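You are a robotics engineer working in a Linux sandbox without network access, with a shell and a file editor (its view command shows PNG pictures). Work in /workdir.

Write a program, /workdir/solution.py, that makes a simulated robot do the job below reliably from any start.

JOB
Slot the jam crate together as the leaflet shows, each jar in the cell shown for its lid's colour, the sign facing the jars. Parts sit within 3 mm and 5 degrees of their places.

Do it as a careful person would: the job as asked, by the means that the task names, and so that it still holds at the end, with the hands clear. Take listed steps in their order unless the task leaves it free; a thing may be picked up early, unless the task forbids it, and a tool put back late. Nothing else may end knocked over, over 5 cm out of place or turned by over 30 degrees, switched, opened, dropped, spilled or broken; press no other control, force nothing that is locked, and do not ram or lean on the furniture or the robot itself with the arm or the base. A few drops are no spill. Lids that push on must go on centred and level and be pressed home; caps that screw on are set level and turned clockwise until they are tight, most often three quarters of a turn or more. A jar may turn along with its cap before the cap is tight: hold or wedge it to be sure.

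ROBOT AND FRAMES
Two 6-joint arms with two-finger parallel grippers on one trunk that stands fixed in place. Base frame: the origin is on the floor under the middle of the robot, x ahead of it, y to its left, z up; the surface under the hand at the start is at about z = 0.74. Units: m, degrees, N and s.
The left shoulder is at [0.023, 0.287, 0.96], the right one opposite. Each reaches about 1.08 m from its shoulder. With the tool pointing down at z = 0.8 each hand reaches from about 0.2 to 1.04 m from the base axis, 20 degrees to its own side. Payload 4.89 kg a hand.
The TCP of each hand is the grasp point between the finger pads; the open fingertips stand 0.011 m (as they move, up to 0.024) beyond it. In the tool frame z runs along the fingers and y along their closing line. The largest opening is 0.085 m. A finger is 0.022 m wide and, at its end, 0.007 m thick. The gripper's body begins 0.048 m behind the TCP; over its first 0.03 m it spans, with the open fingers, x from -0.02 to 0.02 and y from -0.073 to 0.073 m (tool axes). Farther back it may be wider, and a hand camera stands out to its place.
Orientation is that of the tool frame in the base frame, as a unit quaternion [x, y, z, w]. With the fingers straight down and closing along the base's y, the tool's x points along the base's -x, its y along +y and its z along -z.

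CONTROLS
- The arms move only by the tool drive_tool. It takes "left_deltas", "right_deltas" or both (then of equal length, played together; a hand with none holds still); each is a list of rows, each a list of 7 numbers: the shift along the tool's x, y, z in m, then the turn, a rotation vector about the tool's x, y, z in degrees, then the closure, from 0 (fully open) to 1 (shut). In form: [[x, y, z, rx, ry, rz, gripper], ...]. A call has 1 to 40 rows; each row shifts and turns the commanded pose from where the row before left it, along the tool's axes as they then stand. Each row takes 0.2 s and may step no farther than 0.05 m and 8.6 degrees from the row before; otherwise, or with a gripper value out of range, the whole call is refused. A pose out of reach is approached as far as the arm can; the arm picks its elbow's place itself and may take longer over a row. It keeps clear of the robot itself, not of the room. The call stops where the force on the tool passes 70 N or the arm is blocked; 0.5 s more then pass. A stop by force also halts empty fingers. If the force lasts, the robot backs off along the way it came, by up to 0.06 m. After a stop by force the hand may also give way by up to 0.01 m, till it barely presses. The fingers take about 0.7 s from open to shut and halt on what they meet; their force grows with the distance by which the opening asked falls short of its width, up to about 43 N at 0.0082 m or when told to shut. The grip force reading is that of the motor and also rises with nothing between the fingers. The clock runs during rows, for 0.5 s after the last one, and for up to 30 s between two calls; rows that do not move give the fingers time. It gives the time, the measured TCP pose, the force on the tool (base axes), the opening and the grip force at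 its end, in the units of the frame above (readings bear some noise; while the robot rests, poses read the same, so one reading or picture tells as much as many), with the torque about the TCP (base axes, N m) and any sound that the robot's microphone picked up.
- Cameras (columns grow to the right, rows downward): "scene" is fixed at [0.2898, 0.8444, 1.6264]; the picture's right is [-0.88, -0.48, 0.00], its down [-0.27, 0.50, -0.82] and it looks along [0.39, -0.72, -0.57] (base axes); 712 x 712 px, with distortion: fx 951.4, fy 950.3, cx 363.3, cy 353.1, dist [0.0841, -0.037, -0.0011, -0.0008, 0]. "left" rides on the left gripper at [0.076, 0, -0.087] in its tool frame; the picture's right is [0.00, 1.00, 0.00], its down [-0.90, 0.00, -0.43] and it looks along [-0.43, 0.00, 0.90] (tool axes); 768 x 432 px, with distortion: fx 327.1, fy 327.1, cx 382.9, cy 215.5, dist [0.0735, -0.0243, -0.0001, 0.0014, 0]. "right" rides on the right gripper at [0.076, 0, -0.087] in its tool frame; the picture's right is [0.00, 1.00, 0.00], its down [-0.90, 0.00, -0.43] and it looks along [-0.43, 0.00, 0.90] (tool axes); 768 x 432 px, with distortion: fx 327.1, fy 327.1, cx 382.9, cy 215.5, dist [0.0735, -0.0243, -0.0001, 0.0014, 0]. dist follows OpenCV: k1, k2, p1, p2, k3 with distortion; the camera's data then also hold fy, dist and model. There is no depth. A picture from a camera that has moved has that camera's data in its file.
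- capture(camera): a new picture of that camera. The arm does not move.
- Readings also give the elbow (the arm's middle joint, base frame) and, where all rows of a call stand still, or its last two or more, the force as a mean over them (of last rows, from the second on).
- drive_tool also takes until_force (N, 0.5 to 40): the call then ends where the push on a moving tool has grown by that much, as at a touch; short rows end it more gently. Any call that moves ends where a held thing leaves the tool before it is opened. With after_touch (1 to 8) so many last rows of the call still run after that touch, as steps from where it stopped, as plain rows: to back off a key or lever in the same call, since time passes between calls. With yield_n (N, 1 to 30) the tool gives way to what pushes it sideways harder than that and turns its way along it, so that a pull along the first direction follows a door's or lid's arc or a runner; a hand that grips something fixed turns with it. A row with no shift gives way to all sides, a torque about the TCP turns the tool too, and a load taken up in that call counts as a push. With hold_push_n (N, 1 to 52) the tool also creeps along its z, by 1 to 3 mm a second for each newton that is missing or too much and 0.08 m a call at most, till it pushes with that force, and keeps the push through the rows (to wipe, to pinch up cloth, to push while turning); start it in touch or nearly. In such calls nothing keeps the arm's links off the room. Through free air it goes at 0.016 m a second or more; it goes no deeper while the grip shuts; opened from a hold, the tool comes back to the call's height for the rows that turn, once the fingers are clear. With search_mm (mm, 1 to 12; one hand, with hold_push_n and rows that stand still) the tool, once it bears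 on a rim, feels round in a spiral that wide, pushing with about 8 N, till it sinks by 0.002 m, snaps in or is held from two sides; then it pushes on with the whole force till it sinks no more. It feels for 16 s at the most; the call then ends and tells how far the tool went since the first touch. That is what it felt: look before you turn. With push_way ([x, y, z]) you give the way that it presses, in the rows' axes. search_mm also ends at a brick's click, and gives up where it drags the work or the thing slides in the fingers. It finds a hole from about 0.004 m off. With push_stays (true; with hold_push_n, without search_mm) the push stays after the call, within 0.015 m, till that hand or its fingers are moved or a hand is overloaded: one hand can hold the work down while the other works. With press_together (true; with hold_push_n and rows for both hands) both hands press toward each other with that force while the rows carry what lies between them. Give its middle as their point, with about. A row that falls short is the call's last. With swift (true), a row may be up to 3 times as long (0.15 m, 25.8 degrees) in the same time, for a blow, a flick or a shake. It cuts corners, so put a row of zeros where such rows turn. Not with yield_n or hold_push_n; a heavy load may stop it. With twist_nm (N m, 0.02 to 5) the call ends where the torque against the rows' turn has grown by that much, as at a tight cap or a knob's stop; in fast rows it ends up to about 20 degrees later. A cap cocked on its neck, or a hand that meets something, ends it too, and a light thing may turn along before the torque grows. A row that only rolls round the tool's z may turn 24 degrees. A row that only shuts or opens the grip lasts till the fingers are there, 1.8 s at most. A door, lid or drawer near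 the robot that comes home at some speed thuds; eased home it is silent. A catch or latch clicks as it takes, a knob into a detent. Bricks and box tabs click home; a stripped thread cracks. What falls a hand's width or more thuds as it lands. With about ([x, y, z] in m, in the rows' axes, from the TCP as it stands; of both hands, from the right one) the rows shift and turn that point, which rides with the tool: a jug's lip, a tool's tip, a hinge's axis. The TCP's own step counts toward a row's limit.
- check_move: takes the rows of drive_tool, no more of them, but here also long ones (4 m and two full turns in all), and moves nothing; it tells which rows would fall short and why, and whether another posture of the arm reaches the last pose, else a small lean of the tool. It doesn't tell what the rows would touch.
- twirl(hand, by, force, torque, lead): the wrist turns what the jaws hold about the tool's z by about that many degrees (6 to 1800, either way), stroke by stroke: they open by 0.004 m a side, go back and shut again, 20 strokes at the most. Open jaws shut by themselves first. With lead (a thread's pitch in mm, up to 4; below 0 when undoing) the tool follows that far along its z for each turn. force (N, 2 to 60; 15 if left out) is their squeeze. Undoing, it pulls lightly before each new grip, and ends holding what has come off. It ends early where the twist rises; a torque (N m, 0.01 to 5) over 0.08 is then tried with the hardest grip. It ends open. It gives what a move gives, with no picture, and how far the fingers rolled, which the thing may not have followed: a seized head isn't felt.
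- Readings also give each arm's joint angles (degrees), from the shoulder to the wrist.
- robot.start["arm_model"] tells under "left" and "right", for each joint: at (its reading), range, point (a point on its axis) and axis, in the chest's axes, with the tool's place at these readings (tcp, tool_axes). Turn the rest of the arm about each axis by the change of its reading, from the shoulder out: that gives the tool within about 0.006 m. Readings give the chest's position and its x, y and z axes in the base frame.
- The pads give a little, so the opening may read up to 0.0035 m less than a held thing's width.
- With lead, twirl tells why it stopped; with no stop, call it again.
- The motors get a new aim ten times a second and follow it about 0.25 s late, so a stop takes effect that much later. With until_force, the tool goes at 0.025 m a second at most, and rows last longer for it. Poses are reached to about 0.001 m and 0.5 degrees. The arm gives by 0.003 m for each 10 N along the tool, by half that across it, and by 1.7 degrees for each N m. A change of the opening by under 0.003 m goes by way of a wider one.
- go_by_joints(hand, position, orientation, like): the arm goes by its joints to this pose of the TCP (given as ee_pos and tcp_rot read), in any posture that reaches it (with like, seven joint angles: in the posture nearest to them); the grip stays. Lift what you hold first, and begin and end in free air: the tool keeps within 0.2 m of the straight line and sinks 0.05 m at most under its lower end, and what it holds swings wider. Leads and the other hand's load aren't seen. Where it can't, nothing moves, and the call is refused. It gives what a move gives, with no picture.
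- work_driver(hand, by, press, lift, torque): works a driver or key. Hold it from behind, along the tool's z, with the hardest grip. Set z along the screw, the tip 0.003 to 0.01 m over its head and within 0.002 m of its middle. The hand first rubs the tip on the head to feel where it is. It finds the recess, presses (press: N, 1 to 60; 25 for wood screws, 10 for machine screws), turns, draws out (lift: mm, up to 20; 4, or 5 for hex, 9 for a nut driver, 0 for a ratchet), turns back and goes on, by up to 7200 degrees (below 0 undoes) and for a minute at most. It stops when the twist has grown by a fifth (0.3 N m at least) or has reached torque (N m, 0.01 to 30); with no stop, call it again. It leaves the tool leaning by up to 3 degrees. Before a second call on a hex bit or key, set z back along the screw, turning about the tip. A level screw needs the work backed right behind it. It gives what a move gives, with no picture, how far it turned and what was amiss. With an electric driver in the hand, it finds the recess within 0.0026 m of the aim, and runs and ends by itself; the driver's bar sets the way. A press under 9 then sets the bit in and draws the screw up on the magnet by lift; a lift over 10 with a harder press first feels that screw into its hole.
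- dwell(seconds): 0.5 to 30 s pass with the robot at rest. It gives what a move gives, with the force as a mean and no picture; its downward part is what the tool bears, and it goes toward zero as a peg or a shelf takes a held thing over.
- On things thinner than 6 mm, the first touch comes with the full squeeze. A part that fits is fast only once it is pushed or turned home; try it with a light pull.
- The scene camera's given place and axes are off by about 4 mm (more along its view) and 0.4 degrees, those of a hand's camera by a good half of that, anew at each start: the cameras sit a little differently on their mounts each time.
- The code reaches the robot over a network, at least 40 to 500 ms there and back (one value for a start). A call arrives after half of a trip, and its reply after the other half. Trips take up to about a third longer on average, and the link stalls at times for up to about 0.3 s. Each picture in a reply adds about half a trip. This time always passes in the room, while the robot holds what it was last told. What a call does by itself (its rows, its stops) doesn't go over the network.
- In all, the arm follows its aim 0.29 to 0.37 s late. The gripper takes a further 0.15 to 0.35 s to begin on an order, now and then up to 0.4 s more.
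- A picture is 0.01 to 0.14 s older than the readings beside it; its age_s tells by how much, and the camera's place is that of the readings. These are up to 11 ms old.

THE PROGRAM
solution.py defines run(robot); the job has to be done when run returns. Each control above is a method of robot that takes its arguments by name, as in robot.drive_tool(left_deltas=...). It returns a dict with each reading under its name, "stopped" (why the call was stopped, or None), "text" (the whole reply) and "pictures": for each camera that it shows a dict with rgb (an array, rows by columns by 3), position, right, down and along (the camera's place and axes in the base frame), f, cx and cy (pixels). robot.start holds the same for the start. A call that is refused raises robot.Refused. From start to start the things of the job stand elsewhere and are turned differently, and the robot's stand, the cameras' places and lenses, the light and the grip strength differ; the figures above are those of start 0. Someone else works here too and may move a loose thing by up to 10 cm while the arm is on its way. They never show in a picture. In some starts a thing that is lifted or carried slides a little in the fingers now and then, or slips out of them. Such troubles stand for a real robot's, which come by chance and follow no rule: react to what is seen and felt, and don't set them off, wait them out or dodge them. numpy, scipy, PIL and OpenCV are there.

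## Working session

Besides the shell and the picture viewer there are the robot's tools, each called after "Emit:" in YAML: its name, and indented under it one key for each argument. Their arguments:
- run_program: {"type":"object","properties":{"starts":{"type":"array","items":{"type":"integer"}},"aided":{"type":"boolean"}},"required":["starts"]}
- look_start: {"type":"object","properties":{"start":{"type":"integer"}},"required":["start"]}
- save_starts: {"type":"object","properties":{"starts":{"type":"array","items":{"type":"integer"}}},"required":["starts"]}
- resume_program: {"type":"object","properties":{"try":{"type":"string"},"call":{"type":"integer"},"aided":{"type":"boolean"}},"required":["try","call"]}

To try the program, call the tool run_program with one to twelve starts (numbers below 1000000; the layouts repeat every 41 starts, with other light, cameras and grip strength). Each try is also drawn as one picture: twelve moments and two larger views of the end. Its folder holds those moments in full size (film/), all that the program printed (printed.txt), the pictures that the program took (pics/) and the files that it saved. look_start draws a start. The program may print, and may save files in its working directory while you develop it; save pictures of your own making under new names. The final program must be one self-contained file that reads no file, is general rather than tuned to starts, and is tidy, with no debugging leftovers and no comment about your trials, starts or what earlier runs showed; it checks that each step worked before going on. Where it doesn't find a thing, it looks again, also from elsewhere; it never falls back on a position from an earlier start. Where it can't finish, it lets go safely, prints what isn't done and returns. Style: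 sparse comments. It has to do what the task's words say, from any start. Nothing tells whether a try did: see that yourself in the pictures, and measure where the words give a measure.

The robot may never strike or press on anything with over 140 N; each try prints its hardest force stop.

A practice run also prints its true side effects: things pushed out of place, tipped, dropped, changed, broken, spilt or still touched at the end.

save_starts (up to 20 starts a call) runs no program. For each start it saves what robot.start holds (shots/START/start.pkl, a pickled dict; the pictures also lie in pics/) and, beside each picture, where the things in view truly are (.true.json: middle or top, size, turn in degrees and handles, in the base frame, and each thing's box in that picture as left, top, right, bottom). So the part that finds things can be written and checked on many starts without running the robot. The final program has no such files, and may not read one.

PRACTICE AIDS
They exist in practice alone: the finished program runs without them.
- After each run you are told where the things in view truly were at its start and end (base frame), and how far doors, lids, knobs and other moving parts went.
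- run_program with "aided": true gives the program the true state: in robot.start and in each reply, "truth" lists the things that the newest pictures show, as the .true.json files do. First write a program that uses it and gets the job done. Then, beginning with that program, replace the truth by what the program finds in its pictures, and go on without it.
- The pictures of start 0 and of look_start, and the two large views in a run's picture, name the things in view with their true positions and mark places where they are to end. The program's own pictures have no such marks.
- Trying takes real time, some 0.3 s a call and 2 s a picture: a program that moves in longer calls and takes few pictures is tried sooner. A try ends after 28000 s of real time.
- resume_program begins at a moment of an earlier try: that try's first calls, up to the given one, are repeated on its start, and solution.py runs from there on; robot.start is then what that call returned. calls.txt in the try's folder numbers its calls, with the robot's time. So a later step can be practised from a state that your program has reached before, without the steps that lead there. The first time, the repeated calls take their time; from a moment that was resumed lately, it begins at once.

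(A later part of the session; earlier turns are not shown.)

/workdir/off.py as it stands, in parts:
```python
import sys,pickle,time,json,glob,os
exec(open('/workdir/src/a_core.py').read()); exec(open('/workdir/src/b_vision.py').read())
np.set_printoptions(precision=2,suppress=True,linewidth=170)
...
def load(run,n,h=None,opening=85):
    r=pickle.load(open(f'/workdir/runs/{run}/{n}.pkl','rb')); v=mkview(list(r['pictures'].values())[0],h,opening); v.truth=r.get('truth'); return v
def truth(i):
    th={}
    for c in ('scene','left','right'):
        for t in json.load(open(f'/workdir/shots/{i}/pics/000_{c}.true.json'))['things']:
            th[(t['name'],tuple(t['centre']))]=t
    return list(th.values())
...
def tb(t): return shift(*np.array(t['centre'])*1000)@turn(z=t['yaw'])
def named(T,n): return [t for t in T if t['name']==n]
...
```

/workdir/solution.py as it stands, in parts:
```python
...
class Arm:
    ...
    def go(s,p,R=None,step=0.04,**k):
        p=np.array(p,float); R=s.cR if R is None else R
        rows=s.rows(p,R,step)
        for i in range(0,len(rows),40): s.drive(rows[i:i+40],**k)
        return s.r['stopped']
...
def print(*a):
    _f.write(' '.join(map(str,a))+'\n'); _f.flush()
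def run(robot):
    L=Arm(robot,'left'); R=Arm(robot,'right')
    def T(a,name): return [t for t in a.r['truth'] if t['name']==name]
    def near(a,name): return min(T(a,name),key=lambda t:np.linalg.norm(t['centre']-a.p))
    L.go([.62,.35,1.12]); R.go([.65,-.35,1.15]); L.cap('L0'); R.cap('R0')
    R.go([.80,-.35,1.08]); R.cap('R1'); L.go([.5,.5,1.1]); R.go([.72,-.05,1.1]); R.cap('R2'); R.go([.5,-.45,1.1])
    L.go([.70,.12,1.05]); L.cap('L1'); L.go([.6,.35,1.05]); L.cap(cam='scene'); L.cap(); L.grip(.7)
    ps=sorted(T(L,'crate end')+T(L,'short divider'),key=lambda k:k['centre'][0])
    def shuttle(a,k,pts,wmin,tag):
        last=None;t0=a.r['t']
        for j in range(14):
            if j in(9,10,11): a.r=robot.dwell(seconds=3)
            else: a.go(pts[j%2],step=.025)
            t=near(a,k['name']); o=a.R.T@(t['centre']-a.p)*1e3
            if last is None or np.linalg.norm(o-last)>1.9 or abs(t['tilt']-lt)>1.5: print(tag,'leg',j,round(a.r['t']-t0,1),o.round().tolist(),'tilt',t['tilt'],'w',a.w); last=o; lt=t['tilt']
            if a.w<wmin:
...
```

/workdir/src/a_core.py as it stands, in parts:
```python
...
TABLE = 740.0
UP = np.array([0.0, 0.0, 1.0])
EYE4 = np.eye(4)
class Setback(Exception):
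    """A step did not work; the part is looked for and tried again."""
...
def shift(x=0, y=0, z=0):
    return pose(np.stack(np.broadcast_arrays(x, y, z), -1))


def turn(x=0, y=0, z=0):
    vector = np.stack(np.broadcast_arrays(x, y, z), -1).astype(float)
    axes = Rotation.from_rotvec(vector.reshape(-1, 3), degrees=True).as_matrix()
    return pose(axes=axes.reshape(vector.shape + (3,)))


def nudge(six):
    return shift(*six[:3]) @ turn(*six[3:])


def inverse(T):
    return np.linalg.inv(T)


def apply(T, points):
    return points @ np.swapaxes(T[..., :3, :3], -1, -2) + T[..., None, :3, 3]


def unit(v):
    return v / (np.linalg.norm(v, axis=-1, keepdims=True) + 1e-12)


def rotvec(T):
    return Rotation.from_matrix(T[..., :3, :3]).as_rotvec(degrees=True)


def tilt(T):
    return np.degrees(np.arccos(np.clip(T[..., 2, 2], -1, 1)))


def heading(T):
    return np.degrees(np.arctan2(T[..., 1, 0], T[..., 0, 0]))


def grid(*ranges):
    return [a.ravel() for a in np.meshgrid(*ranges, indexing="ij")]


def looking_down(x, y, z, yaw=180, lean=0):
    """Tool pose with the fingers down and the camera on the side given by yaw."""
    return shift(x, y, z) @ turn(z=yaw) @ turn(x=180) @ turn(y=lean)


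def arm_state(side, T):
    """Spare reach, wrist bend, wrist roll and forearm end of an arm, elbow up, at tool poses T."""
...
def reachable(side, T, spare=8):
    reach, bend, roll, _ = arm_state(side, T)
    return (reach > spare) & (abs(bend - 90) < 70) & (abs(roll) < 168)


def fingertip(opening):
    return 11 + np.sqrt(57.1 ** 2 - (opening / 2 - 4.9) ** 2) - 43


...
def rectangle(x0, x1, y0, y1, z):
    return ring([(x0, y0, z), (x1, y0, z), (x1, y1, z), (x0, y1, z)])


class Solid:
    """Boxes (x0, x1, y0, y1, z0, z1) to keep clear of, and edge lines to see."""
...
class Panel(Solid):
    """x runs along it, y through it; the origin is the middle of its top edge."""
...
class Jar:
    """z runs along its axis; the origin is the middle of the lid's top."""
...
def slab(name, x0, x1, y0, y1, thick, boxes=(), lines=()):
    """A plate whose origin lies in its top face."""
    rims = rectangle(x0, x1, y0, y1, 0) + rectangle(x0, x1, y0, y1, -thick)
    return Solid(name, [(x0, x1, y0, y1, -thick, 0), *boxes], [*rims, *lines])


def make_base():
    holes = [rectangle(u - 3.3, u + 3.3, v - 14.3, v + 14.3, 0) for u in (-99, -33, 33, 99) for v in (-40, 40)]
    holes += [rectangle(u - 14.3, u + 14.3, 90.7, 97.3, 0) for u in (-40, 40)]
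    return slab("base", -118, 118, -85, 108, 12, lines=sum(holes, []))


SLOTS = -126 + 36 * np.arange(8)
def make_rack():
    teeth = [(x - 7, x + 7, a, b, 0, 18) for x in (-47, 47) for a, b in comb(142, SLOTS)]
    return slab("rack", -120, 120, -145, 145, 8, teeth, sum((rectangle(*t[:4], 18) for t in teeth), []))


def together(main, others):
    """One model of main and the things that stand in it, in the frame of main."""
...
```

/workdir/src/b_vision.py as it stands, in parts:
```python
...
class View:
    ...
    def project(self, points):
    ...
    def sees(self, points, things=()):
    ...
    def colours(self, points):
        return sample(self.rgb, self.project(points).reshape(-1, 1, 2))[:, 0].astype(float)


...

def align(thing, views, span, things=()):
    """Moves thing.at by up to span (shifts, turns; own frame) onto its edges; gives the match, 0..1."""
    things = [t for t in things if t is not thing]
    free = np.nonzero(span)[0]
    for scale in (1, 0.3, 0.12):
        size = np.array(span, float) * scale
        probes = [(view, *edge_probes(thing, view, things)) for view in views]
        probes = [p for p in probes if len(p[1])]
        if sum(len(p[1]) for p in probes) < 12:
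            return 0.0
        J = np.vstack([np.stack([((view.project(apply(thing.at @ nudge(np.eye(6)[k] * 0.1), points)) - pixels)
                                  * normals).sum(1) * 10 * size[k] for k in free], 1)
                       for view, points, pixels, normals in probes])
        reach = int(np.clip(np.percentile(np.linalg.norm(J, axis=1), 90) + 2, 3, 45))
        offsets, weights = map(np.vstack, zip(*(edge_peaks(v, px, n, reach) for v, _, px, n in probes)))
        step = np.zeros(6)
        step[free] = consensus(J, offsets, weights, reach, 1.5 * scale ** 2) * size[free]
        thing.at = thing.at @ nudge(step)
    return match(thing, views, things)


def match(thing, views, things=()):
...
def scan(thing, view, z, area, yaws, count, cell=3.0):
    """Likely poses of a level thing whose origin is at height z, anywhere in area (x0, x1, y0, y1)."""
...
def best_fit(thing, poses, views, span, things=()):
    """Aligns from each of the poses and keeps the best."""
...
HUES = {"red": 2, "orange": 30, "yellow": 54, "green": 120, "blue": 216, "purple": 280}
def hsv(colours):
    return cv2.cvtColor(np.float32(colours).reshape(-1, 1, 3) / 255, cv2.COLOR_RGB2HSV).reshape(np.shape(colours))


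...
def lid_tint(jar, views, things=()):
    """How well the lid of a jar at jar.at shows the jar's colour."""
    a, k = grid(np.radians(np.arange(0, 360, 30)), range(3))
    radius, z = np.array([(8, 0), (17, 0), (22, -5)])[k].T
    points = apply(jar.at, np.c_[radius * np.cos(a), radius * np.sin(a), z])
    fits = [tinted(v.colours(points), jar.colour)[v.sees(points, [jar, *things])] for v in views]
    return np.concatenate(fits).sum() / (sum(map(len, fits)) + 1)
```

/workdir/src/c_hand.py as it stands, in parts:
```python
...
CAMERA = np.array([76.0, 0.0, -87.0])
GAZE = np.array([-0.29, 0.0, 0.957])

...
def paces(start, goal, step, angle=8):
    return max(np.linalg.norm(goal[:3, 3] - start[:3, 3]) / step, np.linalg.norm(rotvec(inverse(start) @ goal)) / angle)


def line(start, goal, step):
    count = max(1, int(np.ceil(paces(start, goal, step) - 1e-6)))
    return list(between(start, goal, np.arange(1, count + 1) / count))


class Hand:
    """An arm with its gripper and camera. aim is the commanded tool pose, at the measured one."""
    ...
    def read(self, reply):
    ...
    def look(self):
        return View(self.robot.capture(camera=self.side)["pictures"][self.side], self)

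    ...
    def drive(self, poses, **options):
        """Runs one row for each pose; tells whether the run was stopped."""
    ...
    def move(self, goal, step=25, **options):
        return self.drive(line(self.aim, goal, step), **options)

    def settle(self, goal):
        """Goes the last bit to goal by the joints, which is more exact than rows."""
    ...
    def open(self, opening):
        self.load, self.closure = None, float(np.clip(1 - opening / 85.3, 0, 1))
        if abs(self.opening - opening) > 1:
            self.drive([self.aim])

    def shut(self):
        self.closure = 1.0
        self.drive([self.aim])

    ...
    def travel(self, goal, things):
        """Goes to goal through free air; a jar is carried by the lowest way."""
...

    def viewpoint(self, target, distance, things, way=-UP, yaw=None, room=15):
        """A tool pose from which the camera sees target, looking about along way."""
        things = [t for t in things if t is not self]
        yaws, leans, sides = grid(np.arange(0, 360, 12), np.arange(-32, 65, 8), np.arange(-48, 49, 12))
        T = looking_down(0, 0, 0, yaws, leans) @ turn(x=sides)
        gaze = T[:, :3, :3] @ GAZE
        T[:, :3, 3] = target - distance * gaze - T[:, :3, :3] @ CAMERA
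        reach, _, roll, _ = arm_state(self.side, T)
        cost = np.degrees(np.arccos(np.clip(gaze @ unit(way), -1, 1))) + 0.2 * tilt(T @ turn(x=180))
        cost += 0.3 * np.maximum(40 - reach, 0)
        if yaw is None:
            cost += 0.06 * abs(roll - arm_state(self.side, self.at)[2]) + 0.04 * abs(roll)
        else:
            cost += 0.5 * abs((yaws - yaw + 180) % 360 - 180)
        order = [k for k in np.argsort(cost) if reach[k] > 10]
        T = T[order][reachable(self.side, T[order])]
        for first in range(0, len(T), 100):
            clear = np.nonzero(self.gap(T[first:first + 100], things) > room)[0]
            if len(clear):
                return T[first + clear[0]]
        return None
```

```bash
cd /workdir/src; python - <<'E'
s=open('b_vision.py').read()
s=s.replace('''def align(thing, views, span, things=()):
    """Moves thing.at by up to span (shifts, turns; own frame) onto its edges; gives the match, 0..1."""
    things = [t for t in things if t is not thing]
    free = np.nonzero(span)[0]
''','''def align(thing, views, span, things=(), pivot=EYE4):
    """Moves thing.at onto its edges by up to span (shifts and turns at pivot); gives the match, 0..1."""
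    things = [t for t in things if t is not thing]
    free = np.nonzero(span)[0]

    def moved(step):
        return thing.at @ pivot @ nudge(step) @ inverse(pivot)

''')
s=s.replace("view.project(apply(thing.at @ nudge(np.eye(6)[k] * 0.1), points))","view.project(apply(moved(np.eye(6)[k] * 0.1), points))")
s=s.replace("thing.at = thing.at @ nudge(step)","thing.at = moved(step)")
open('b_vision.py','w').write(s)
s=open('c_hand.py').read()
s=s.replace("GAZE = np.array([-0.29, 0.0, 0.957])","GAZES = unit(np.array([[-0.3, 0, 1], [-0.2, 0.7, 1], [-0.2, -0.7, 1]]))")
s=s.replace('''    def viewpoint(self, target, distance, things, way=-UP, yaw=None, room=15):''','''    def viewpoint(self, target, distance, things, way=-UP, yaw=None, sidelong=False):''')
s=s.replace('''        yaws, leans, sides = grid(np.arange(0, 360, 12), np.arange(-32, 65, 8), np.arange(-48, 49, 12))
        T = looking_down(0, 0, 0, yaws, leans) @ turn(x=sides)
        gaze = T[:, :3, :3] @ GAZE
''','''        yaws, leans, sides, spots = grid(np.arange(0, 360, 12), np.arange(-40, 57, 8), np.arange(-48, 49, 12),
                                         range(3 if sidelong else 1))
        T = looking_down(0, 0, 0, yaws, leans) @ turn(x=sides)
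        gaze = np.einsum("nij,nj->ni", T[:, :3, :3], GAZES[spots])
''')
s=s.replace("""        order = [k for k in np.argsort(cost) if reach[k] > 10]
        T = T[order][reachable(self.side, T[order])]
""","""        T = T[np.argsort(cost)]
        T = T[reachable(self.side, T, 12)]
""").replace("things) > room)[0]","things) > 18)[0]").replace("""                return T[first + clear[0]]
        return None""","""                return T[first + clear[0]]
        raise Setback(f"no viewpoint for the {self.name}")""")
s=s.replace("+ 0.2 * tilt(T @ turn(x=180))","+ 0.3 * tilt(T @ turn(x=180))")
open('c_hand.py','w').write(s)
E
cat > d_grips.py <<'E'


# ---------------------------------------------------------------- grips

class Grips:
    """Tool poses in the frame of a part, with the width that each spans and a cost."""

    def __init__(self, poses, widths, costs):
        order = np.argsort(costs, kind="stable")
        self.poses, self.costs = poses[order], costs[order]
        self.widths = np.broadcast_to(widths, costs.shape)[order]

    def __add__(self, other):
        return Grips(*(np.concatenate([getattr(g, k) for g in (self, other)]) for k in ("poses", "widths", "costs")))


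def jar_grips():
    yaw, lean = grid(np.arange(0, 360, 15), np.arange(-56, 57, 7))
    tip = -16 + 4 * abs(np.sin(np.radians(lean)))
    return Grips(looking_down(0, 0, tip, yaw, lean) @ shift(z=-fingertip(44)), 44.0, abs(lean) * 1.0)


def face_grips(panel):
    """Grips through the panel's thickness. The sign may rock a little in its slot."""
    panel = Panel(panel.name, panel.kind)
    panel.at = EYE4
    reach = (panel.half - 10) // 10 * 10
    depths = (11, 4, 20, 29, 36) if panel.body < 50 else (11, 4, 40, 65, 90, 116, 123)
    x, depth, lean, yaw = grid(np.arange(-reach, reach + 1, 10), depths, np.arange(-180, 180, 10), (0, 180))
    T = shift(x, 0, -depth) @ turn(y=lean) @ looking_down(0, 0, 0, yaw)
    px, pz = grid((-9, -3, 3, 9), np.arange(-11, 23, 5))
    covered = (panel.distance(apply(T, np.c_[px, 0 * px, pz])) < 0).mean(1)
    behind = apply(T, np.array([(px, 0, pz) for px in (-20, -8, 8, 20) for pz in (-26, -40, -60)] + [CAMERA, (0, 0, -14)]))
    good = (covered > 0.45) & (panel.distance(behind).min(1) > 0)
    cost = 0.5 * abs(x) + 0.7 * np.minimum(abs(lean), 50 + 0.1 * abs(lean)) + 1.5 * np.minimum(abs(depth - 11), 10)
    grips = Grips(T[good], 6.0, cost[good])
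    if panel.kind == "sign":
        top = good & (depth == 11) & (abs(lean) <= 40)
        for rock in (-4, -2, 2, 4):
            grips += Grips(shift(z=-130) @ turn(x=rock) @ shift(z=130) @ T[top], 6.0, cost[top] + 60 + 5 * abs(rock))
    return grips


def edge_grips(panel):
    """Grips across a panel, or across a tab of the sign, for one that lies on its face."""
    places = {"cross": [(x, -20, 40) for x in (-12, 0, 12)] + [(x, -25.5, 51) for x in (-40, 40)],
              "long": [(x, -20, 40) for x in range(-80, 81, 20)],
              "sign": [(x, -139.5, 28) for x in (-40, 40)]}[panel.kind]
    k, face, yaw, lean = grid(range(len(places)), (-90, 90), (0, 180), (-10, 0, 10))
    x, z, width = np.array(places)[k].T
    across = 90 if panel.kind == "sign" else 0
    back = fingertip(width) - 2.2 + 11 * abs(np.sin(np.radians(lean)))
    T = shift(x, 0, z) @ turn(x=face) @ looking_down(0, 0, 0, yaw + across, lean) @ shift(z=-back)
    return Grips(T, width, 120 + 0.2 * abs(x) + 3 * abs(lean))


def wide(width):
    """Opening with which the fingers go round a thing of this width."""
    return width + (14 if width < 42 else 18)


def strain(side, T):
    reach, bend, roll, _ = arm_state(side, T)
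    return 0.8 * np.maximum(30 - reach, 0) + 0.03 * abs(roll) + 0.3 * np.maximum(abs(roll) - 140, 0)


def fitness(hand, T, width, things, rise):
    """Cost of working at tool poses T with the fingers just open; infinite where it cannot be done."""
    cost = np.full(len(T), np.inf)
    raised, backed = shift(z=rise) @ T, T @ shift(z=-45)
    for w in set(width):
        ok = (width == w) & reachable(hand.side, T) & reachable(hand.side, raised, 4) & reachable(hand.side, backed, 4)
        if ok.any():
            gap = np.min([hand.gap(P, things, o) for P, o in
                          ((T[ok], w), (T[ok], wide(w)), (T[ok] @ shift(z=-22), wide(w)), (backed[ok], wide(w)))], axis=0)
            cost[ok] = np.where(gap > 0.3, strain(hand.side, raised[ok]) + 4 * np.maximum(4.5 - gap, 0), np.inf)
    return cost


def best_goal(hand, grip, width, goals, things):
    """Cost and index of the goal pose that suits this grip best."""
    T = goals @ grip
    cost = fitness(hand, T, np.full(len(T), width), things, 55)
    if hand.load:
        cost += 0.04 * abs(arm_state(hand.side, T)[2] - arm_state(hand.side, hand.at)[2])
    return cost.min(), int(cost.argmin())


def best_grip(hand, part, grips, goals, things, limit=np.inf):
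    """Cost, pose and width of the best grip that takes the part where it is and suits one of goals."""
    best = (np.inf, None, None)
    able = reachable(hand.side, part.at @ grips.poses) & (grips.costs < limit)
    if goals is not None:
        able &= reachable(hand.side, goals[:, None] @ grips.poses).any(0)
    able = np.nonzero(able)[0]
    for first in range(0, len(able), 80):
        batch = able[first:first + 80]
        if grips.costs[batch[0]] > best[0]:
            break
        costs = grips.costs[batch] + fitness(hand, part.at @ grips.poses[batch], grips.widths[batch], things, 25)
        for cost, k in sorted(zip(costs, batch))[:12 if part.kind == "jar" else 80]:
            if cost < best[0]:
                cost += 0 if goals is None else best_goal(hand, grips.poses[k], grips.widths[k], goals, things)[0]
                if cost < best[0]:
                    best = (cost, grips.poses[k], grips.widths[k])
    return best
E
cat > e_job.py <<'E'


# ---------------------------------------------------------------- the job

TABLE_AREA = (480, 1200, -750, 620)
PACKING = (("end", "cross"), ("end", "cross"), ("short divider", "cross"), ("short divider", "cross"),
           ("side", "long"), ("side", "long"), ("long divider", "long"), ("sign", "sign"))
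PLAN = (("green", "blue", "purple"), ("red", "orange", "yellow"))
SPINS = turn(z=np.arange(0, 360, 15))
FLIPS = turn(z=np.array([0, 180]))
SIGN_SEAT = shift(0, 94, 127)[None]


def cross_seat(u):
    return shift(u, 0, 40) @ turn(z=90) @ FLIPS


def long_seat(v):
    return shift(0, v, 40) @ FLIPS


def cell_seat(row, column):
    return shift(66 * (column - 1), 33 - 66 * row, 76) @ SPINS


def seat_error(part, goals):
    """Distance of the part's middle from its place, and its angle to it."""
    middle = np.array([[0, 0, -part.depth / 2]])
    distance = np.linalg.norm(apply(goals, middle)[:, 0] - apply(part.at, middle), axis=1)
    off = inverse(goals) @ part.at
    angle = tilt(off) if part.kind == "jar" else np.linalg.norm(rotvec(off), axis=1)
    k = np.argmin(distance + angle)
    return distance[k], angle[k]


class Job:
    def __init__(self, robot):
        self.left, self.right = self.hands = Hand(robot, "left"), Hand(robot, "right")
        self.base, self.rack, self.board = make_base(), make_rack(), slab("board", -130, 130, -90, 90, 8)
        self.panels = [Panel(*entry) for entry in PACKING]
        self.jars = [Jar(colour) for colour in HUES]
        self.holder = dict.fromkeys(self.panels, self.rack)
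        self.grips = {p.kind: face_grips(p) + edge_grips(p) for p in self.panels[3::2]} | {"jar": jar_grips()}
        self.seats, self.overviews = {}, []

    def things(self, *without):
        everything = [self.base, self.rack, self.board, *self.panels, *self.jars, *self.hands]
        return [t for t in everything if t.at is not None and not getattr(t, "lost", False) and t not in without]

    def contents(self, holder):
        return [part for part, where in self.holder.items() if where is holder]

    def other(self, hand):
        return self.left if hand is self.right else self.right

    def retire(self, hand):
        if paces(hand.at, hand.home, 60, 400) > 1:
            hand.travel(hand.home, self.things())

    def look_at(self, hand, target, distance, way=-UP, yaw=None):
        hand.travel(hand.viewpoint(target, distance, self.things(), way, yaw), self.things())
        return hand.look()

    # ------------------------------------------------------------ finding things

    def overview(self, hand, x, y):
        if np.linalg.norm(self.other(hand).at[:2, 3] - [x, y]) < 400:
            self.retire(self.other(hand))
        hand.open(85)
        hand.travel(looking_down(x, y, 1130), self.things())
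        self.overviews.append(hand.look())
        return self.overviews[-1]

    def spot(self, thing, z, view, least, yaws):
        """Looks for a level thing in one view; keeps its pose only where the match is good."""
        poses = scan(thing, view, z, TABLE_AREA, yaws, 6)
        poses = [T for T in poses if view.sees(apply(T, thing.skin)).mean() > 0.6]
        if not poses or best_fit(thing, poses, [view], (6, 6, 0, 0, 0, 3)) < least:
            thing.at = None

    def spot_jars(self, jars, views):
        lids = [(T, view) for view in views for T in scan(Jar("red"), view, TABLE + 80, TABLE_AREA, [0], 150, 2.5)]
        for jar in jars:
            before, guesses, fits = jar.at, [], [(0, None)]
            things = [t for t in self.things(jar, *self.hands) if t not in jars]
            for jar.at, view in lids:
                if lid_tint(jar, [view]) > 0.6:
                    guesses.append((lid_tint(jar, views), jar.at))
            for _, jar.at in sorted(guesses, key=lambda g: -g[0])[:8]:
                quality = align(jar, views, (8, 8, 8, 18, 18, 0), things)
                fits.append((quality * lid_tint(jar, views, things), jar.at))
            quality, found = max(fits, key=lambda f: f[0])
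            jar.lost = quality < 0.3
            jar.at = before if jar.lost else found

    def survey(self):
        self.rack.at = EYE4
        for panel, y in zip(self.panels, SLOTS):
            panel.at = shift(0, y, panel.depth)
        packed = together(self.rack, self.panels)
        in_rack = [panel.at for panel in self.panels]
        for thing in (packed, self.rack, *self.panels):
            thing.at = None
        self.retire(self.right)
        for x, y in ((700, 300), (720, 50), (800, 200), (620, 450), (640, -100)):
            view = self.overview(self.left, x, y)
            for thing, z in ((packed, TABLE + 8), (self.base, TABLE + 12)):
                if thing.at is None:
                    self.spot(thing, z, view, 0.42, np.arange(0, 360, 3))
            if packed.at is not None and self.base.at is not None and len(self.overviews) > 1:
                break
        else:
            raise Setback("the base or the rack of panels was not found")
        self.rack.at = packed.at
        for panel, T in zip(self.panels, in_rack):
            panel.at = self.rack.at @ T
        self.tune(self.left)
        self.sight(self.rack, self.overviews, 8)
        self.sight(self.rack, [self.look_at(self.left, self.rack.at[:3, 3], 300)], 4)
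        for k, (x, y) in enumerate(((700, -330), (820, -400), (740, -80), (640, -520), (860, -250), (620, -150))):
            view = self.overview(self.right, x, y)
            if self.board.at is None:
                self.spot(self.board, TABLE + 8, view, 0.4, np.arange(0, 180, 3))
            if k >= 2:
                self.spot_jars([jar for jar in self.jars if jar.lost], self.overviews)
                if not any(jar.lost for jar in self.jars):
                    break
        self.tune(self.right)
        for jar in self.jars:
            if not jar.lost:
                align(jar, self.overviews, (7, 7, 7, 5, 5, 0), self.things(*self.hands))
        if self.board.at is not None:
            align(self.board, self.overviews, (7, 7, 0, 0, 0, 2), self.things(*self.hands))

    def tune(self, hand):
        """Calibrates a hand's camera on the base."""
        self.retire(self.other(hand))
        views = []
        for more in (((-80, 290), (-80, 200), (0, 200), (80, 200), (80, 290)), ((40, 240), (-40, 240))):
            for yaw, distance in more:
                centre = self.base.at[:3, 3]
                inward = np.degrees(np.arctan2(hand.home[1, 3] - centre[1], -centre[0]))
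                views.append(self.look_at(hand, centre, distance, yaw=inward + yaw))
            if calibrate(hand, self.base, views):
                return
        raise Setback(f"the camera of the {hand.name} could not be calibrated")

    def sight(self, holder, views, span=5):
        """Measures again where the base or the rack stands, with all that is in it."""
        parts = self.contents(holder)
        panels = [part for part in parts if part.kind != "jar"]
        group = together(holder, panels)
        things = self.things(holder, *panels)
        for size in (span, 25):
            group.at = holder.at
            if align(group, views, (size, size, 0, 0, 0, size / 3), things) > 0.4:
                break
        else:
            holder.lost = True
            raise Setback(f"the {holder.name} is not where it was")
        change = group.at @ inverse(holder.at)
        for thing in (holder, *parts):
            thing.at = change @ thing.at

    def confirm(self, part, views, span):
        """Measures a part near where it is thought to be."""
        before, things = part.at, self.things()
        if part.kind == "jar":
            good = align(part, views, span[:5] + (0,), things) * lid_tint(part, views, things) > 0.3
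        else:
            good = align(part, views, span, things) > 0.4
        if not good:
            part.at, part.lost = before, True
            raise Setback(f"the {part.name} is not where it was")

    def search(self, part):
        self.holder[part] = None
        if part.kind == "jar":
            for x, y in ((700, -330), (820, -400), (740, -80), (640, -520), (860, -250), (620, -150)):
                self.spot_jars([part], [self.overview(self.right, x, y)])
                if not part.lost:
                    return
        raise Setback(f"the {part.name} was not found")

    # ------------------------------------------------------------ handling things

    def watch(self, hand, goal):
        """Has the free hand look at the face of a panel that the other brings to goal."""
        free, target = self.other(hand), goal[:3, 3] - 15 * UP
        bearing = np.radians(np.arange(-40, 21, 10) + 90) * (1 if hand is self.left else -1)
        ways = np.c_[np.cos(bearing), np.sin(bearing), 0 * bearing]
        way = ways[np.argmax(abs(ways @ goal[:3, 1]))]
        keep_out = Solid("", [(-150, 150, -150, 150, 0, 600)], rectangle(-150, 150, -150, 150, 0) +
                         rectangle(-150, 150, -150, 150, 600), shift(*target[:2], TABLE))
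        where = free.viewpoint(target, 390, self.things(hand) + [keep_out], way - 0.85 * UP, sidelong=True)
        if paces(free.at, where, 70, 25) > 1:
            free.open(85)
            free.travel(where, self.things())

    def pick(self, hand, part, grip, width):
        holder = self.holder.get(part)
        hand.open(wide(width))
        hand.travel(part.at @ grip @ shift(z=-50), self.things())
        views = [hand.look()]
        if holder:
            self.sight(holder, views)
        if part.kind == "jar":
            self.confirm(part, views, (8, 8, 2, 3, 3, 0))
        else:
            self.confirm(part, views, (6, 2, 1, 0, 0, 1))
        hand.move(part.at @ grip @ shift(z=-45))
        goal, expected = part.at @ grip, part.at
        hand.move(goal, 5, until_force=6)
        try:
            if paces(hand.at, goal, 3, 3) > 1:
                raise Setback(f"the fingers did not get round the {part.name}")
            self.confirm(part, [hand.look()], (4, 4, 1, 1, 1, 0) if part.kind == "jar" else (3, 2, 1, 0, 0, 1))
            if seat_error(part, expected[None])[0] > 3:
                raise Setback(f"the {part.name} has shifted")
            hand.shut()
            if not width - 4 < hand.opening < width + 3 or hand.opening < 3:
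                hand.open(wide(width))
                raise Setback(f"the {part.name} was not gripped")
        except Setback:
            hand.move(hand.aim @ shift(z=-50))
            raise
        off = inverse(hand.at) @ part.at @ grip
        hand.load, hand.width, self.holder[part] = part, width, None
        hand.hold = nudge([off[0, 3], 0, off[2, 3], 0, rotvec(off)[1], 0]) @ inverse(grip)
        way = (hand.at @ hand.hold)[:3, 2] if holder else UP
        hand.move(shift(*way * (24 if holder else 12)) @ hand.aim, 8)

    def check_hold(self, hand, views):
        """Measures how the load lies in the fingers, in case it has slid."""
        part, results = hand.load, []
        small = (2.5, 0, 2.5, 0, 2, 0)
        for span in (small, (7, 0, 7, 0, 6, 0) if part.kind == "jar" else (12, 0, 28, 0, 14, 0)):
            part.at = hand.at @ hand.hold
            results.append((align(part, views, span, self.things(), inverse(hand.hold)) + 0.03 * (span is small), part.at))
        quality, at = max(results, key=lambda r: r[0])
        if quality > 0.3:
            hand.hold = inverse(hand.at) @ at
        part.at = hand.at @ hand.hold

    def place(self, hand, holder, seat):
        """Lowers the load to its seat (in the holder's frame, or the room's) and lets go."""
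        part = hand.load
        is_jar = part.kind == "jar"
        entry = {None: 0, self.rack: 18}.get(holder, 11 if part.kind in ("cross", "sign") else 40)

        def tool(height, x=0.0, y=0.0):
            return (holder.at if holder else EYE4) @ seat @ shift(x, y, height) @ inverse(hand.hold)

        def measure():
            views = [hand.look()] + ([] if is_jar or holder is self.rack else [self.other(hand).look()])
            self.check_hold(hand, views)
            if holder:
                self.sight(holder, views[:1])

        def height():
            return hand.at[2, 3] - tool(0)[2, 3]

        hand.travel(tool(entry + (15 if is_jar else 32)), self.things())
        measure()
        if not is_jar:
            hand.move(tool(entry + 6), 5, until_force=5)
        for along in (0, 0, 3.5, -3.5, 7, -7) if part.kind == "long" else (0, 0, 0, 0):
            hand.settle(tool(entry + 5, along))
            if not is_jar:
                before = tool(0)
                measure()
                if paces(before, tool(0), 0.25, 0.15) > 1:
                    hand.settle(tool(entry + 5, along))
            hand.move(tool(-4, along), 2.5 if is_jar else 1.5, until_force=3 if is_jar else 5)
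            if height() > entry - 4 > 0 and not is_jar:
                self.wiggle(hand, (holder.at @ seat)[:3, 1])
                hand.move(shift(z=-height() - 4) @ hand.aim, 1.5, until_force=5)
            if height() > 3:
                measure()
            if height() < 3:
                break
            hand.move(shift(z=entry + 5 - height()) @ hand.aim, 8)
        else:
            raise Setback(f"the {part.name} does not go in")
        if holder is self.base and not is_jar:
            hand.move(shift(z=-6) @ hand.aim, 1, until_force=10)
        hand.move(shift(z=0.5) @ hand.at)
        return tool(0) @ hand.hold

    def wiggle(self, hand, across):
        """Feels for the slot from side to side, pushing lightly."""
        push = (hand.aim[:3, :3].T @ -UP).tolist()
        start = hand.aim
        for first, last in ((0, 1.2), (1.2, -1.2), (-1.2, 2.8), (2.8, -2.8)):
            step = np.sign(last - first) * 0.3
            hand.drive([shift(*across * s) @ hand.aim for s in np.arange(step, last - first + step / 2, step)],
                       hold_push_n=4, push_way=push)
            if start[2, 3] - hand.at[2, 3] > 2.5:
                return

    def release(self, hand, holder, at):
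        part = hand.load
        hand.open(hand.width + (9 if part.kind == "jar" else 12))
        part.at, self.holder[part] = at, holder
        hand.move(hand.aim @ shift(z=-55), 12)
        views = [hand.look()] + ([self.other(hand).look()] if holder is self.base and part.kind != "jar" else [])
        if holder:
            self.holder[part] = None
            self.sight(holder, views)
            self.holder[part] = holder
        self.confirm(part, views, (4, 4, 2, 2, 2, 0) if part.kind == "jar" else (4, 3, 4, 3, 2, 1))

    def seated(self, part, holder, seats):
        distance, angle = seat_error(part, (holder.at if holder else EYE4) @ seats)
        return distance < (2.3 if holder is self.base else 12) and angle < 4

    def rests(self, part):
        """Where a part can be set down to be gripped anew."""
        if part.kind == "jar":
            return None, self.free_spot(part, []) @ SPINS
        taken = [(inverse(self.rack.at) @ p.at)[1, 3] for p in self.contents(self.rack) if p is not part]
        free = [y for y in SLOTS if all(abs(y - t) > 18 for t in taken)]
        return self.rack, np.concatenate([shift(0, y, part.depth) @ FLIPS for y in free])

    def free_spot(self, jar, keep_out):
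        """Pose of the jar on the nearest free, level place on the table or the board."""
        x, y = grid(np.arange(*TABLE_AREA[:2], 10), np.arange(*TABLE_AREA[2:], 10))
        a = np.radians(np.arange(0, 360, 30))
        places = np.c_[x, y, 0 * x + TABLE]
        places = places[reachable("right", looking_down(x, y, TABLE + 120, 90), 30)]
        wood = np.zeros((len(places), len(a)), bool)
        rim = (places[:, None] + 60 * np.c_[np.cos(a), np.sin(a), 0 * a]).reshape(-1, 3)
        for view in self.overviews:
            hue, saturation, _ = hsv(view.colours(rim)).T
            wood |= (view.sees(rim) & (abs(hue - 38) < 14) & (saturation > 0.25)).reshape(wood.shape)
        places = places[wood.all(1)]
        room = np.min([t.distance(places + 10 * UP) for t in self.things(jar, self.board, *self.hands) + keep_out], axis=0)
        good = room > 65
        if self.board.at is not None:
            edge = (abs(apply(inverse(self.board.at), places)[:, :2]) - self.board.high[0, :2]).max(1)
            places[edge < 0, 2] += 8
            good &= abs(edge) > 36
        if not good.any():
            raise Setback(f"no free place for the {jar.name}")
        return shift(*min(places[good], key=lambda p: np.linalg.norm(p - jar.at[:3, 3])) + 76 * UP)

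    def step(self, part, holder, seats, regrip, then):
        """Takes the part one stage nearer to its seat."""
        goals = (holder.at if holder else EYE4) @ seats
        hand = next((h for h in self.hands if h.load is part), None)
        if hand is None:
            hands = (self.right, self.left) if part.kind == "jar" else self.hands
            things, grips = self.things(part, *self.hands), self.grips[part.kind]
            for hand in hands:
                _, grip, width = best_grip(hand, part, grips, goals, things, 55 if holder is self.base else 115)
                if grip is not None:
                    break
            else:
                rest, places = self.rests(part)
                for hand, goals in itertools.product(hands, ((rest.at if rest else EYE4) @ places,)):
                    _, grip, width = best_grip(hand, part, grips, goals, things, 115)
                    if grip is not None:
                        break
                else:
                    raise Setback(f"the {part.name} cannot be gripped")
                regrip = True
            if holder is self.base and part.kind != "jar" and hand is self.left and not regrip:
                self.watch(hand, goals[0])
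            else:
                self.retire(self.other(hand))
            self.pick(hand, part, grip, width)
        things = self.things(part, *self.hands)
        for where, places in ([] if regrip else [(holder, seats)]) + [None]and [(holder, seats)][regrip:] + [(0, 0)]:
            if where == 0:
                where, places = self.rests(part)
            cost, k = best_goal(hand, inverse(hand.hold), hand.width, (where.at if where else EYE4) @ places, things)
            if cost < np.inf:
                at = self.place(hand, where, places[k])
                if then and places is seats:
                    at = then(hand) @ at
                return self.release(hand, where, at)
        raise Setback(f"the {part.name} cannot be set down")

    def bring(self, part, holder, seats, then=None):
        regrip, trouble = False, None
        for _ in range(12):
            try:
                held = any(hand.load is part for hand in self.hands)
                if part.lost:
                    self.search(part)
                if not held and self.seated(part, holder, seats):
                    self.holder[part] = holder
                    return
                self.step(part, holder, seats, regrip and held, then)
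                regrip = False
            except Setback as setback:
                regrip, trouble = True, setback
        raise Setback(f"the {part.name} could not be put in place ({trouble})")

    # ------------------------------------------------------------ the order of work

    def better_stand(self):
        """The smallest move of the base that brings every place within easy reach, and the jars in its way."""
        seats = np.concatenate([cross_seat(u)[:1] for u in (-99, 99)] + [long_seat(v)[:1] for v in (-66, 66)] + [SIGN_SEAT])
        lean, yaw = grid((-20, 0, 20), (0, 180))
        panel_tools = seats[:, None] @ looking_down(0, 0, 35, yaw, lean)
        lean, yaw = grid((-21, 0, 21), np.arange(0, 360, 30))
        jar_tools = np.array([cell_seat(r, c)[0] for r in (0, 1) for c in (0, 2)])[:, None] @ looking_down(0, 0, 70, yaw, lean)
        rim = apply(self.base.at, self.base.skin)
        fixed = [t for t in (self.rack, self.board) if t.at is not None]
        least = [min(t.distance(rim).min() - 1, 20) for t in fixed]
        options = []
        for dx, dy in zip(*grid(np.arange(0, -201, -10), np.arange(-80, 81, 10))):
            at = shift(dx, dy) @ self.base.at
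            if reachable("left", at @ panel_tools, 12).any(1).all() and reachable("right", at @ jar_tools, 12).any(1).all():
                swept = np.concatenate([rim + [dx * s, dy * s, 0] for s in np.linspace(0, 1, 6)])
                if all(t.distance(swept).min() >= gap for t, gap in zip(fixed, least)):
                    jars = [j for j in self.jars if (dx or dy) and not j.lost and j.distance(swept + 10 * UP).min() < 25]
                    options.append((np.hypot(dx, dy) + 70 * len(jars), shift(dx, dy), jars))
        return min(options, key=lambda o: o[0])[1:] if options else (EYE4, [])

    def drag(self, hand, stand):
        """Slides the base to stand by the panel that the hand has just seated in it."""
        start = hand.at
        hand.move(shift(*(stand - self.base.at)[:3, 3]) @ hand.aim, 5, until_force=20)
        change = shift(*(hand.at - start)[:2, 3])
        self.base.at = change @ self.base.at
        return change

    def work(self):
        self.survey()
        ends, dividers, sides = self.panels[:2], self.panels[2:4], self.panels[4:6]
        spine, sign = self.panels[6:]
        change, in_the_way = self.better_stand()
        stand = change @ self.base.at
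        for jar in in_the_way:
            lane = [Solid("", [(-118, 118, -85, 108, -12, 0)], self.base.lines, T) for T in line(self.base.at, stand, 40)]
            self.bring(jar, None, self.free_spot(jar, lane) @ SPINS)
        near = 1 if np.dot(self.base.at[:2, 0], self.left.home[:2, 3] - [400, 0] - self.base.at[:2, 3]) > 0 else -1
        steps = [(ends[0], cross_seat(99 * near)), (ends[1], cross_seat(-99 * near)),
                 (dividers[0], cross_seat(-33 * near)), (dividers[1], cross_seat(33 * near)),
                 (spine, long_seat(0)), (sides[0], long_seat(-66)), (sides[1], long_seat(66))]
        by_colour = {jar.colour: jar for jar in self.jars}
        steps += [(by_colour[PLAN[row][column]], cell_seat(row, column)) for row in (0, 1) for column in (2, 1, 0)]
        steps.append((sign, SIGN_SEAT))
        self.seats = dict(steps)
        for part, seats in steps:
            if part is spine:
                self.bring(sign, self.rack, shift(0, SLOTS[0], sign.depth)[None])
            far = paces(self.base.at, stand, 8, 400) > 1 and part is ends[0]
            self.bring(part, self.base, seats, (lambda hand: self.drag(hand, stand)) if far else None)
        for hand in self.hands:
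            self.retire(hand)


def run(robot):
    job = Job(robot)
    try:
        job.work()
        print("The crate is assembled and filled.")
    except (Setback, robot.Refused) as trouble:
        print("Not finished:", trouble)
E
python - <<'E'
s=open('/workdir/src/e_job.py').read()
s=s.replace("for where, places in ([] if regrip else [(holder, seats)]) + [None]and [(holder, seats)][regrip:] + [(0, 0)]:\n            if where == 0:\n                where, places = self.rests(part)\n",
"for direct in (False,) if regrip else (True, False):\n            where, places = (holder, seats) if direct else self.rests(part)\n")
s=s.replace("if then and places is seats:","if then and direct:")
open('/workdir/src/e_job.py','w').write(s)
E
cat > z_debug.py <<'E'


# ================================================================ development hooks (not in the final file)
import pickle as _pk, time as _tm, traceback as _tb
np.set_printoptions(precision=1, suppress=True, linewidth=200)
_log = open('log.txt', 'w')
class _D: t = 0; depth = 0; n = 0; calls = 0; job = None; truth = {}; pics = []
def _say(*a):
    _log.write('%4d %6.1f ' % (_D.calls, _D.t) + ' ' * _D.depth + ' '.join(map(str, a)) + '\n'); _log.flush()
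def _f(x):
    if isinstance(x, np.ndarray) and x.shape == (4, 4): return '<%s %s>' % (x[:3, 3], rotvec(x))
    if isinstance(x, np.ndarray): return str(x) if x.size < 7 else 'A%s' % (x.shape,)
    if isinstance(x, View): return 'v%d' % x.n
    if hasattr(x, 'name'): return x.name
    if isinstance(x, (list, tuple)): return '[' + ','.join(map(_f, x[:6])) + ']' if len(x) < 9 else '[..]'
    if isinstance(x, (float, np.floating)): return '%.2f' % x
    return str(x) if not callable(x) else 'fn'
def _wrap(cls, name):
    fn = getattr(cls, name)
    def w(self, *a, **k):
        _say(name, *([self.side] if isinstance(self, Hand) else []), *map(_f, a)); _D.depth += 1
        try: return fn(self, *a, **k)
        except Setback as e:
            if not getattr(e, 'said', 0): _say('SETBACK', e); e.said = 1
            raise
        finally: _D.depth -= 1
    setattr(cls, name, w)
for _n in 'survey tune search pick place wiggle release bring drag watch hand_over step inspect refind'.split():
    if hasattr(Job, _n): _wrap(Job, _n)
_align = align
def align(thing, views, span, things=(), pivot=EYE4):
    a = thing.at; q = _align(thing, views, span, things, pivot); d = inverse(a @ pivot) @ thing.at @ pivot
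    import sys; who = sys._getframe(1).f_code.co_name
    if who in ('sight', 'confirm', 'check_hold', 'inspect'):
        _say('  ', who, thing.name, _f(views), 'q%.2f' % q, d[:3, 3], rotvec(d), '@', thing.at[:3, 3], 'tilt %.1f' % tilt(thing.at))
    return q
_cal = calibrate
def calibrate(hand, base, views):
    r = _cal(hand, base, views); _say('calib', r, hand.mount[:3, 3], rotvec(hand.mount).round(2).tolist(), base.at[:3, 3], heading(base.at).round(2), [round(match(base, [v]), 2) for v in views]); return r
_look = Hand.look
def _look2(self):
    v = _look(self); v.n = _D.n; _D.n += 1
    d = {k: x for k, x in v.__dict__.items() if k not in ('slopes', 'hand', 'rgb')}
    d.update(side=self.side, mount=self.mount, png=cv2.imencode('.png', v.rgb)[1], truth=_D.last.get('truth'), call=_D.calls,
             world=[(t.name, getattr(t, 'kind', ''), t.at, getattr(t, 'lost', 0)) for t in [_D.job.base, _D.job.rack, _D.job.board] + _D.job.panels + _D.job.jars],
             hands=[(h.at, h.opening) for h in _D.job.hands])
    _pk.dump(d, open('v%d.pkl' % v.n, 'wb')); return v
Hand.look = _look2
class _R:
    def __init__(s, r): s.r = r; s.start = r.start; s.Refused = r.Refused
    def __getattr__(s, n):
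        def call(**k):
            _D.calls += 1
            try: r = getattr(s.r, n)(**k)
            except s.Refused as e: _say('REFUSED', n, str(e)[:300]); raise
            _D.last = r; _D.t = r.get('t', _D.t)
            side = k.get('hand') or ('left' if 'left_deltas' in k else 'right')
            if n == 'drive_tool' and (r['stopped'] or len(k) > 1):
                _say('   drive', side, len(k[side + '_deltas']), {a: b for a, b in k.items() if a[-6:] != 'deltas' and a != 'push_way'}, np.array(r[side + '_ee_pos']) * 1e3, 'F', r[side + '_contact_force'], 'w', r[side + '_grip_width'], (r['stopped'] or '')[:70])
            for key in r:
                if 'sound' in key or 'hear' in key or 'short' in key: _say('   ', key, r[key])
            return r
        return call
_init = Job.__init__
def _init2(self, robot): _D.job = self; _init(self, robot)
Job.__init__ = _init2
_run = run
def run(robot):
    t0 = _tm.process_time()
    try: _run(_R(robot))
    except Exception: _say(_tb.format_exc()); print(_tb.format_exc()[-700:])
    _say('END cpu %.0f pics %d' % (_tm.process_time() - t0, _D.n)); print('t', _D.t, 'pics', _D.n, 'setbacks', open('log.txt').read().count('SETBACK'))
E
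cat > /workdir/build.sh <<'E'
#!/bin/bash
cd /workdir
if [ "$1" = final ]; then cat src/[a-y]_*.py > solution.py; else cat src/[a-z]_*.py > solution.py; fi
python -c "import ast;ast.parse(open('solution.py').read())" && wc -l solution.py
E
chmod +x /workdir/build.sh; /workdir/build.sh
cd /workdir; sed -i "s#^exec(open.*#for _p in sorted(glob.glob('/workdir/src/[a-y]_*.py')): exec(compile(open(_p).read(),_p,'exec'))#" off.py
cat > t6.py <<'E'
from off import *
COL=dict(str='red',apr='orange',lem='yellow',goo='green',bil='blue',dam='purple')
class Rb:
    Refused=KeyError
def world(i,job=None):
    r=Rb(); r.start=pickle.load(open(f'/workdir/shots/{i}/start.pkl','rb')); J=Job(r); T=truth(i)
    J.base.at=tb(named(T,'jam crate base')[0])@shift(0,-11.5,6); s=tb(named(T,'crate sign')[0]); J.rack.at=s@shift(0,-126,-69)
    for p,y in zip(J.panels,SLOTS): p.at=J.rack.at@shift(0,y,p.depth)
    b=named(T,'taster jar board'); J.board.at=tb(b[0])@shift(z=4) if b else shift(J.rack.at[0,3]+5,J.rack.at[1,3]-590,748)@turn(z=-90)
    for t in T:
        if t['name'].endswith('jar'):
            j=[j for j in J.jars if j.colour==COL[t['name'][:3]]][0]; j.at=shift(*np.array(t['centre'])*1000+[0,0,38]); j.lost=False
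    return J,r
def d(G): 
    if G[1] is None: return 'NONE'
    return '%.0f'%G[0]
if __name__=='__main__':
  for i in range(41):
    t=time.time(); J,r=world(i); ch,js=J.better_stand(); st=ch@J.base.at
    L,R=J.hands; sg=J.panels[7]; hs=J.hands
    near = 1 if np.dot(J.base.at[:2, 0], L.home[:2, 3] - [400, 0] - J.base.at[:2, 3]) > 0 else -1
    out=[d(best_grip(L,J.panels[0],J.grips['cross'],J.base.at@cross_seat(99*near),J.things(J.panels[0],*hs),55))]
    J.base.at=st
    for j in js: j.lost=True
    out.append(d(best_grip(L,J.panels[1],J.grips['cross'],st@cross_seat(-99*near),J.things(*J.panels[:2],*hs),55)))
    for p,u in zip(J.panels[:4],(-99,-33,33,99)): p.at=st@cross_seat(u)[0]
    G=best_grip(L,sg,J.grips['sign'],J.rack.at@shift(0,SLOTS[0],138)[None],J.things(sg,*hs),115); out.append('S'+d(G)); sg.at=J.rack.at@shift(0,SLOTS[0],138)
    for p,v in zip([J.panels[k] for k in(6,4,5)],(0,-66,66)):
        out.append(d(best_grip(L,p,J.grips['long'],st@long_seat(v),J.things(p,*hs),55))); p.at=st@long_seat(v)[0]
    by={j.colour:j for j in J.jars}
    for row in(0,1):
        for c in(2,1,0):
            j=by[PLAN[row][c]]
            if not j.lost: out.append('j'+d(best_grip(R,j,J.grips['jar'],st@cell_seat(row,c),J.things(j,*hs),55)))
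            j.at=st@cell_seat(row,c)[0]; j.lost=False
    out.append('S'+d(best_grip(L,sg,J.grips['sign'],st@SIGN_SEAT,J.things(sg,*hs),55)))
    print(i,ch[:2,3],len(js),*out,'%.1fs'%(time.time()-t),r.start['chest position'][2],r.start['left_ee_pos'][2],r.start['right_ee_pos'][2])
E
python t6.py
```

```text
1376 solution.py
0 [0. 0.] 0 19 22 S18 14 14 8 j14 j21 j0 j0 j14 S4 3.8s 0.96 1.0777 0.9914
1 [-20.   0.] 0 18 18 S5 15 15 12 j14 j17 j29 j11 j2 j36 S28 4.2s 0.9601 1.0255 1.0621
2 [-10. -10.] 0 18 18 S5 15 15 9 j14 j16 j27 j0 j9 j22 S17 4.2s 0.9601 0.9948 1.0265
3 [0. 0.] 0 20 20 S98 14 14 7 j42 j0 j0 j0 j42 j0 S3 3.8s 0.9599 1.024 1.0495
4 [-70.   0.] 0 18 18 S10 15 15 12 j0 j0 j1 j0 j0 j0 S32 3.0s 0.96 0.9804 1.0067
5 [-30.   0.] 0 18 18 S5 16 39 10 j8 j0 j0 j18 j5 j0 S5 4.0s 0.9602 0.9806 1.0225
6 [-30.  10.] 0 18 18 S10 16 16 10 j21 j0 j0 j0 j0 j0 S35 3.7s 0.9601 1.0193 1.0086
7 [0. 0.] 0 18 18 S5 15 15 11 j0 j14 j0 j0 j14 S27 3.7s 0.9601 0.9983 1.0045
8 [-70.   0.] 1 18 21 S102 15 15 21 j0 j8 j14 j7 j0 S26 3.1s 0.9599 0.987 0.9907
9 [0. 0.] 0 18 19 S102 15 15 9 j35 j0 j0 j0 j0 j0 S5 3.7s 0.9601 1.0479 1.056
10 [-40.   0.] 0 18 21 S5 15 15 22 j4 j0 j14 j0 j0 j0 S27 3.4s 0.9601 1.083 0.9804
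11 [-70.   0.] 0 18 18 S10 15 15 14 j0 j5 j2 j0 j0 j0 S31 3.0s 0.9599 1.0367 0.9998
12 [0. 0.] 0 18 19 S18 15 15 15 j0 j0 j0 j0 j0 j21 S27 3.5s 0.9599 1.1058 1.0391
13 [-100.   10.] 1 21 30 S113 22 15 26 j6 j0 j0 j21 j0 S26 2.9s 0.96 0.9915 0.9945
14 [-100.  -40.] 1 20 20 S96 13 13 7 j48 j6 j17 j4 j24 S3 2.5s 0.9601 1.0408 1.0423
15 [-10.   0.] 0 18 21 S10 15 15 22 j0 j0 j14 j0 j0 j0 S26 3.9s 0.9599 0.992 1.0191
16 [-20.   0.] 0 18 18 S5 16 16 10 j10 j17 j26 j21 j9 j18 S8 3.6s 0.9598 1.0349 1.0492
17 [-50.  20.] 1 18 18 S10 15 15 15 j0 j14 j0 j0 j0 S31 3.2s 0.9601 1.0237 1.001
18 [-70.   0.] 1 18 21 S21 15 15 22 j0 j0 j0 j7 j0 S26 3.1s 0.9598 0.9796 0.988
19 [0. 0.] 0 19 20 S5 14 14 8 j3 j0 j0 j0 j21 j7 S3 4.0s 0.96 1.057 1.085
20 [ 0. 10.] 0 18 21 S5 15 15 22 j7 j14 j17 j0 j0 j0 S28 4.2s 0.9598 1.0317 1.066
21 [0. 0.] 0 18 18 S110 19 15 9 j0 j0 j0 j0 j0 j14 S12 3.8s 0.9599 1.0049 1.0076
22 [0. 0.] 0 20 30 S5 13 13 8 j0 j0 j0 j0 j21 j0 S3 3.7s 0.9601 1.0581 1.0106
23 [0. 0.] 0 18 18 S5 15 15 9 j14 j18 j25 j0 j7 j14 S19 4.0s 0.9599 1.0863 1.0306
24 [0. 0.] 0 19 22 S5 14 14 8 j35 j0 j0 j0 j0 j0 S3 3.9s 0.96 1.0287 1.0367
25 [-20.   0.] 0 20 43 S5 14 17 8 j14 j0 j0 j0 j0 j0 S3 3.9s 0.9601 0.9942 1.0557
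26 [-50. -20.] 0 18 18 S98 16 46 10 j28 j6 j0 j23 j18 j26 S5 3.5s 0.9598 1.0001 1.0739
27 [0. 0.] 0 18 21 S5 15 31 9 j14 j0 j0 j23 j17 j20 S5 4.5s 0.9602 0.9793 0.9856
28 [0. 0.] 0 18 30 S5 15 15 25 j0 j10 j10 j0 j0 j0 S26 4.3s 0.96 1.011 0.9863
29 [0. 0.] 0 18 18 S5 15 15 9 j28 j0 j7 j0 j28 j0 S5 4.0s 0.9599 1.0216 1.0535
30 [-10.   0.] 0 18 18 S5 15 15 10 j15 j18 j29 j0 j11 j17 S24 4.0s 0.9601 1.0635 1.0544
31 [ 0. 10.] 0 19 30 S5 15 15 25 j1 j14 j12 j0 j21 j0 S26 4.2s 0.96 0.9787 1.084
32 [0. 0.] 0 18 18 S5 15 15 11 j10 j17 j25 j0 j0 j9 S30 4.1s 0.9599 1.0836 1.0784
33 [0. 0.] 0 18 18 S5 15 15 9 j7 j14 j27 j0 j9 j20 S26 3.8s 0.9601 1.0688 1.0563
34 [0. 0.] 0 18 19 S5 15 15 9 j35 j0 j4 j17 j0 j0 S5 3.7s 0.9599 1.0383 0.9992
35 [-20. -10.] 0 20 34 S97 13 13 7 j25 j17 j10 j14 j8 j6 S3 3.3s 0.9601 1.0559 1.0588
36 [0. 0.] 0 20 31 S102 14 14 8 j7 j0 j0 j14 j0 j14 S3 3.1s 0.9602 1.0261 1.0811
37 [-50.  20.] 1 18 21 S18 15 15 21 j0 j36 j0 j0 j0 S26 2.5s 0.96 0.9876 1.0516
38 [0. 0.] 0 20 20 S5 14 13 8 j0 j0 j19 j22 j2 j18 S3 3.2s 0.9601 1.009 1.0123
39 [-100.   10.] 1 21 30 S117 26 15 28 j0 j0 j14 j0 j11 S26 2.1s 0.9601 1.1231 1.0639
40 [0. 0.] 0 18 19 S98 15 15 9 j35 j0 j0 j35 j14 j1 S4 3.0s 0.96 1.005 0.98
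```

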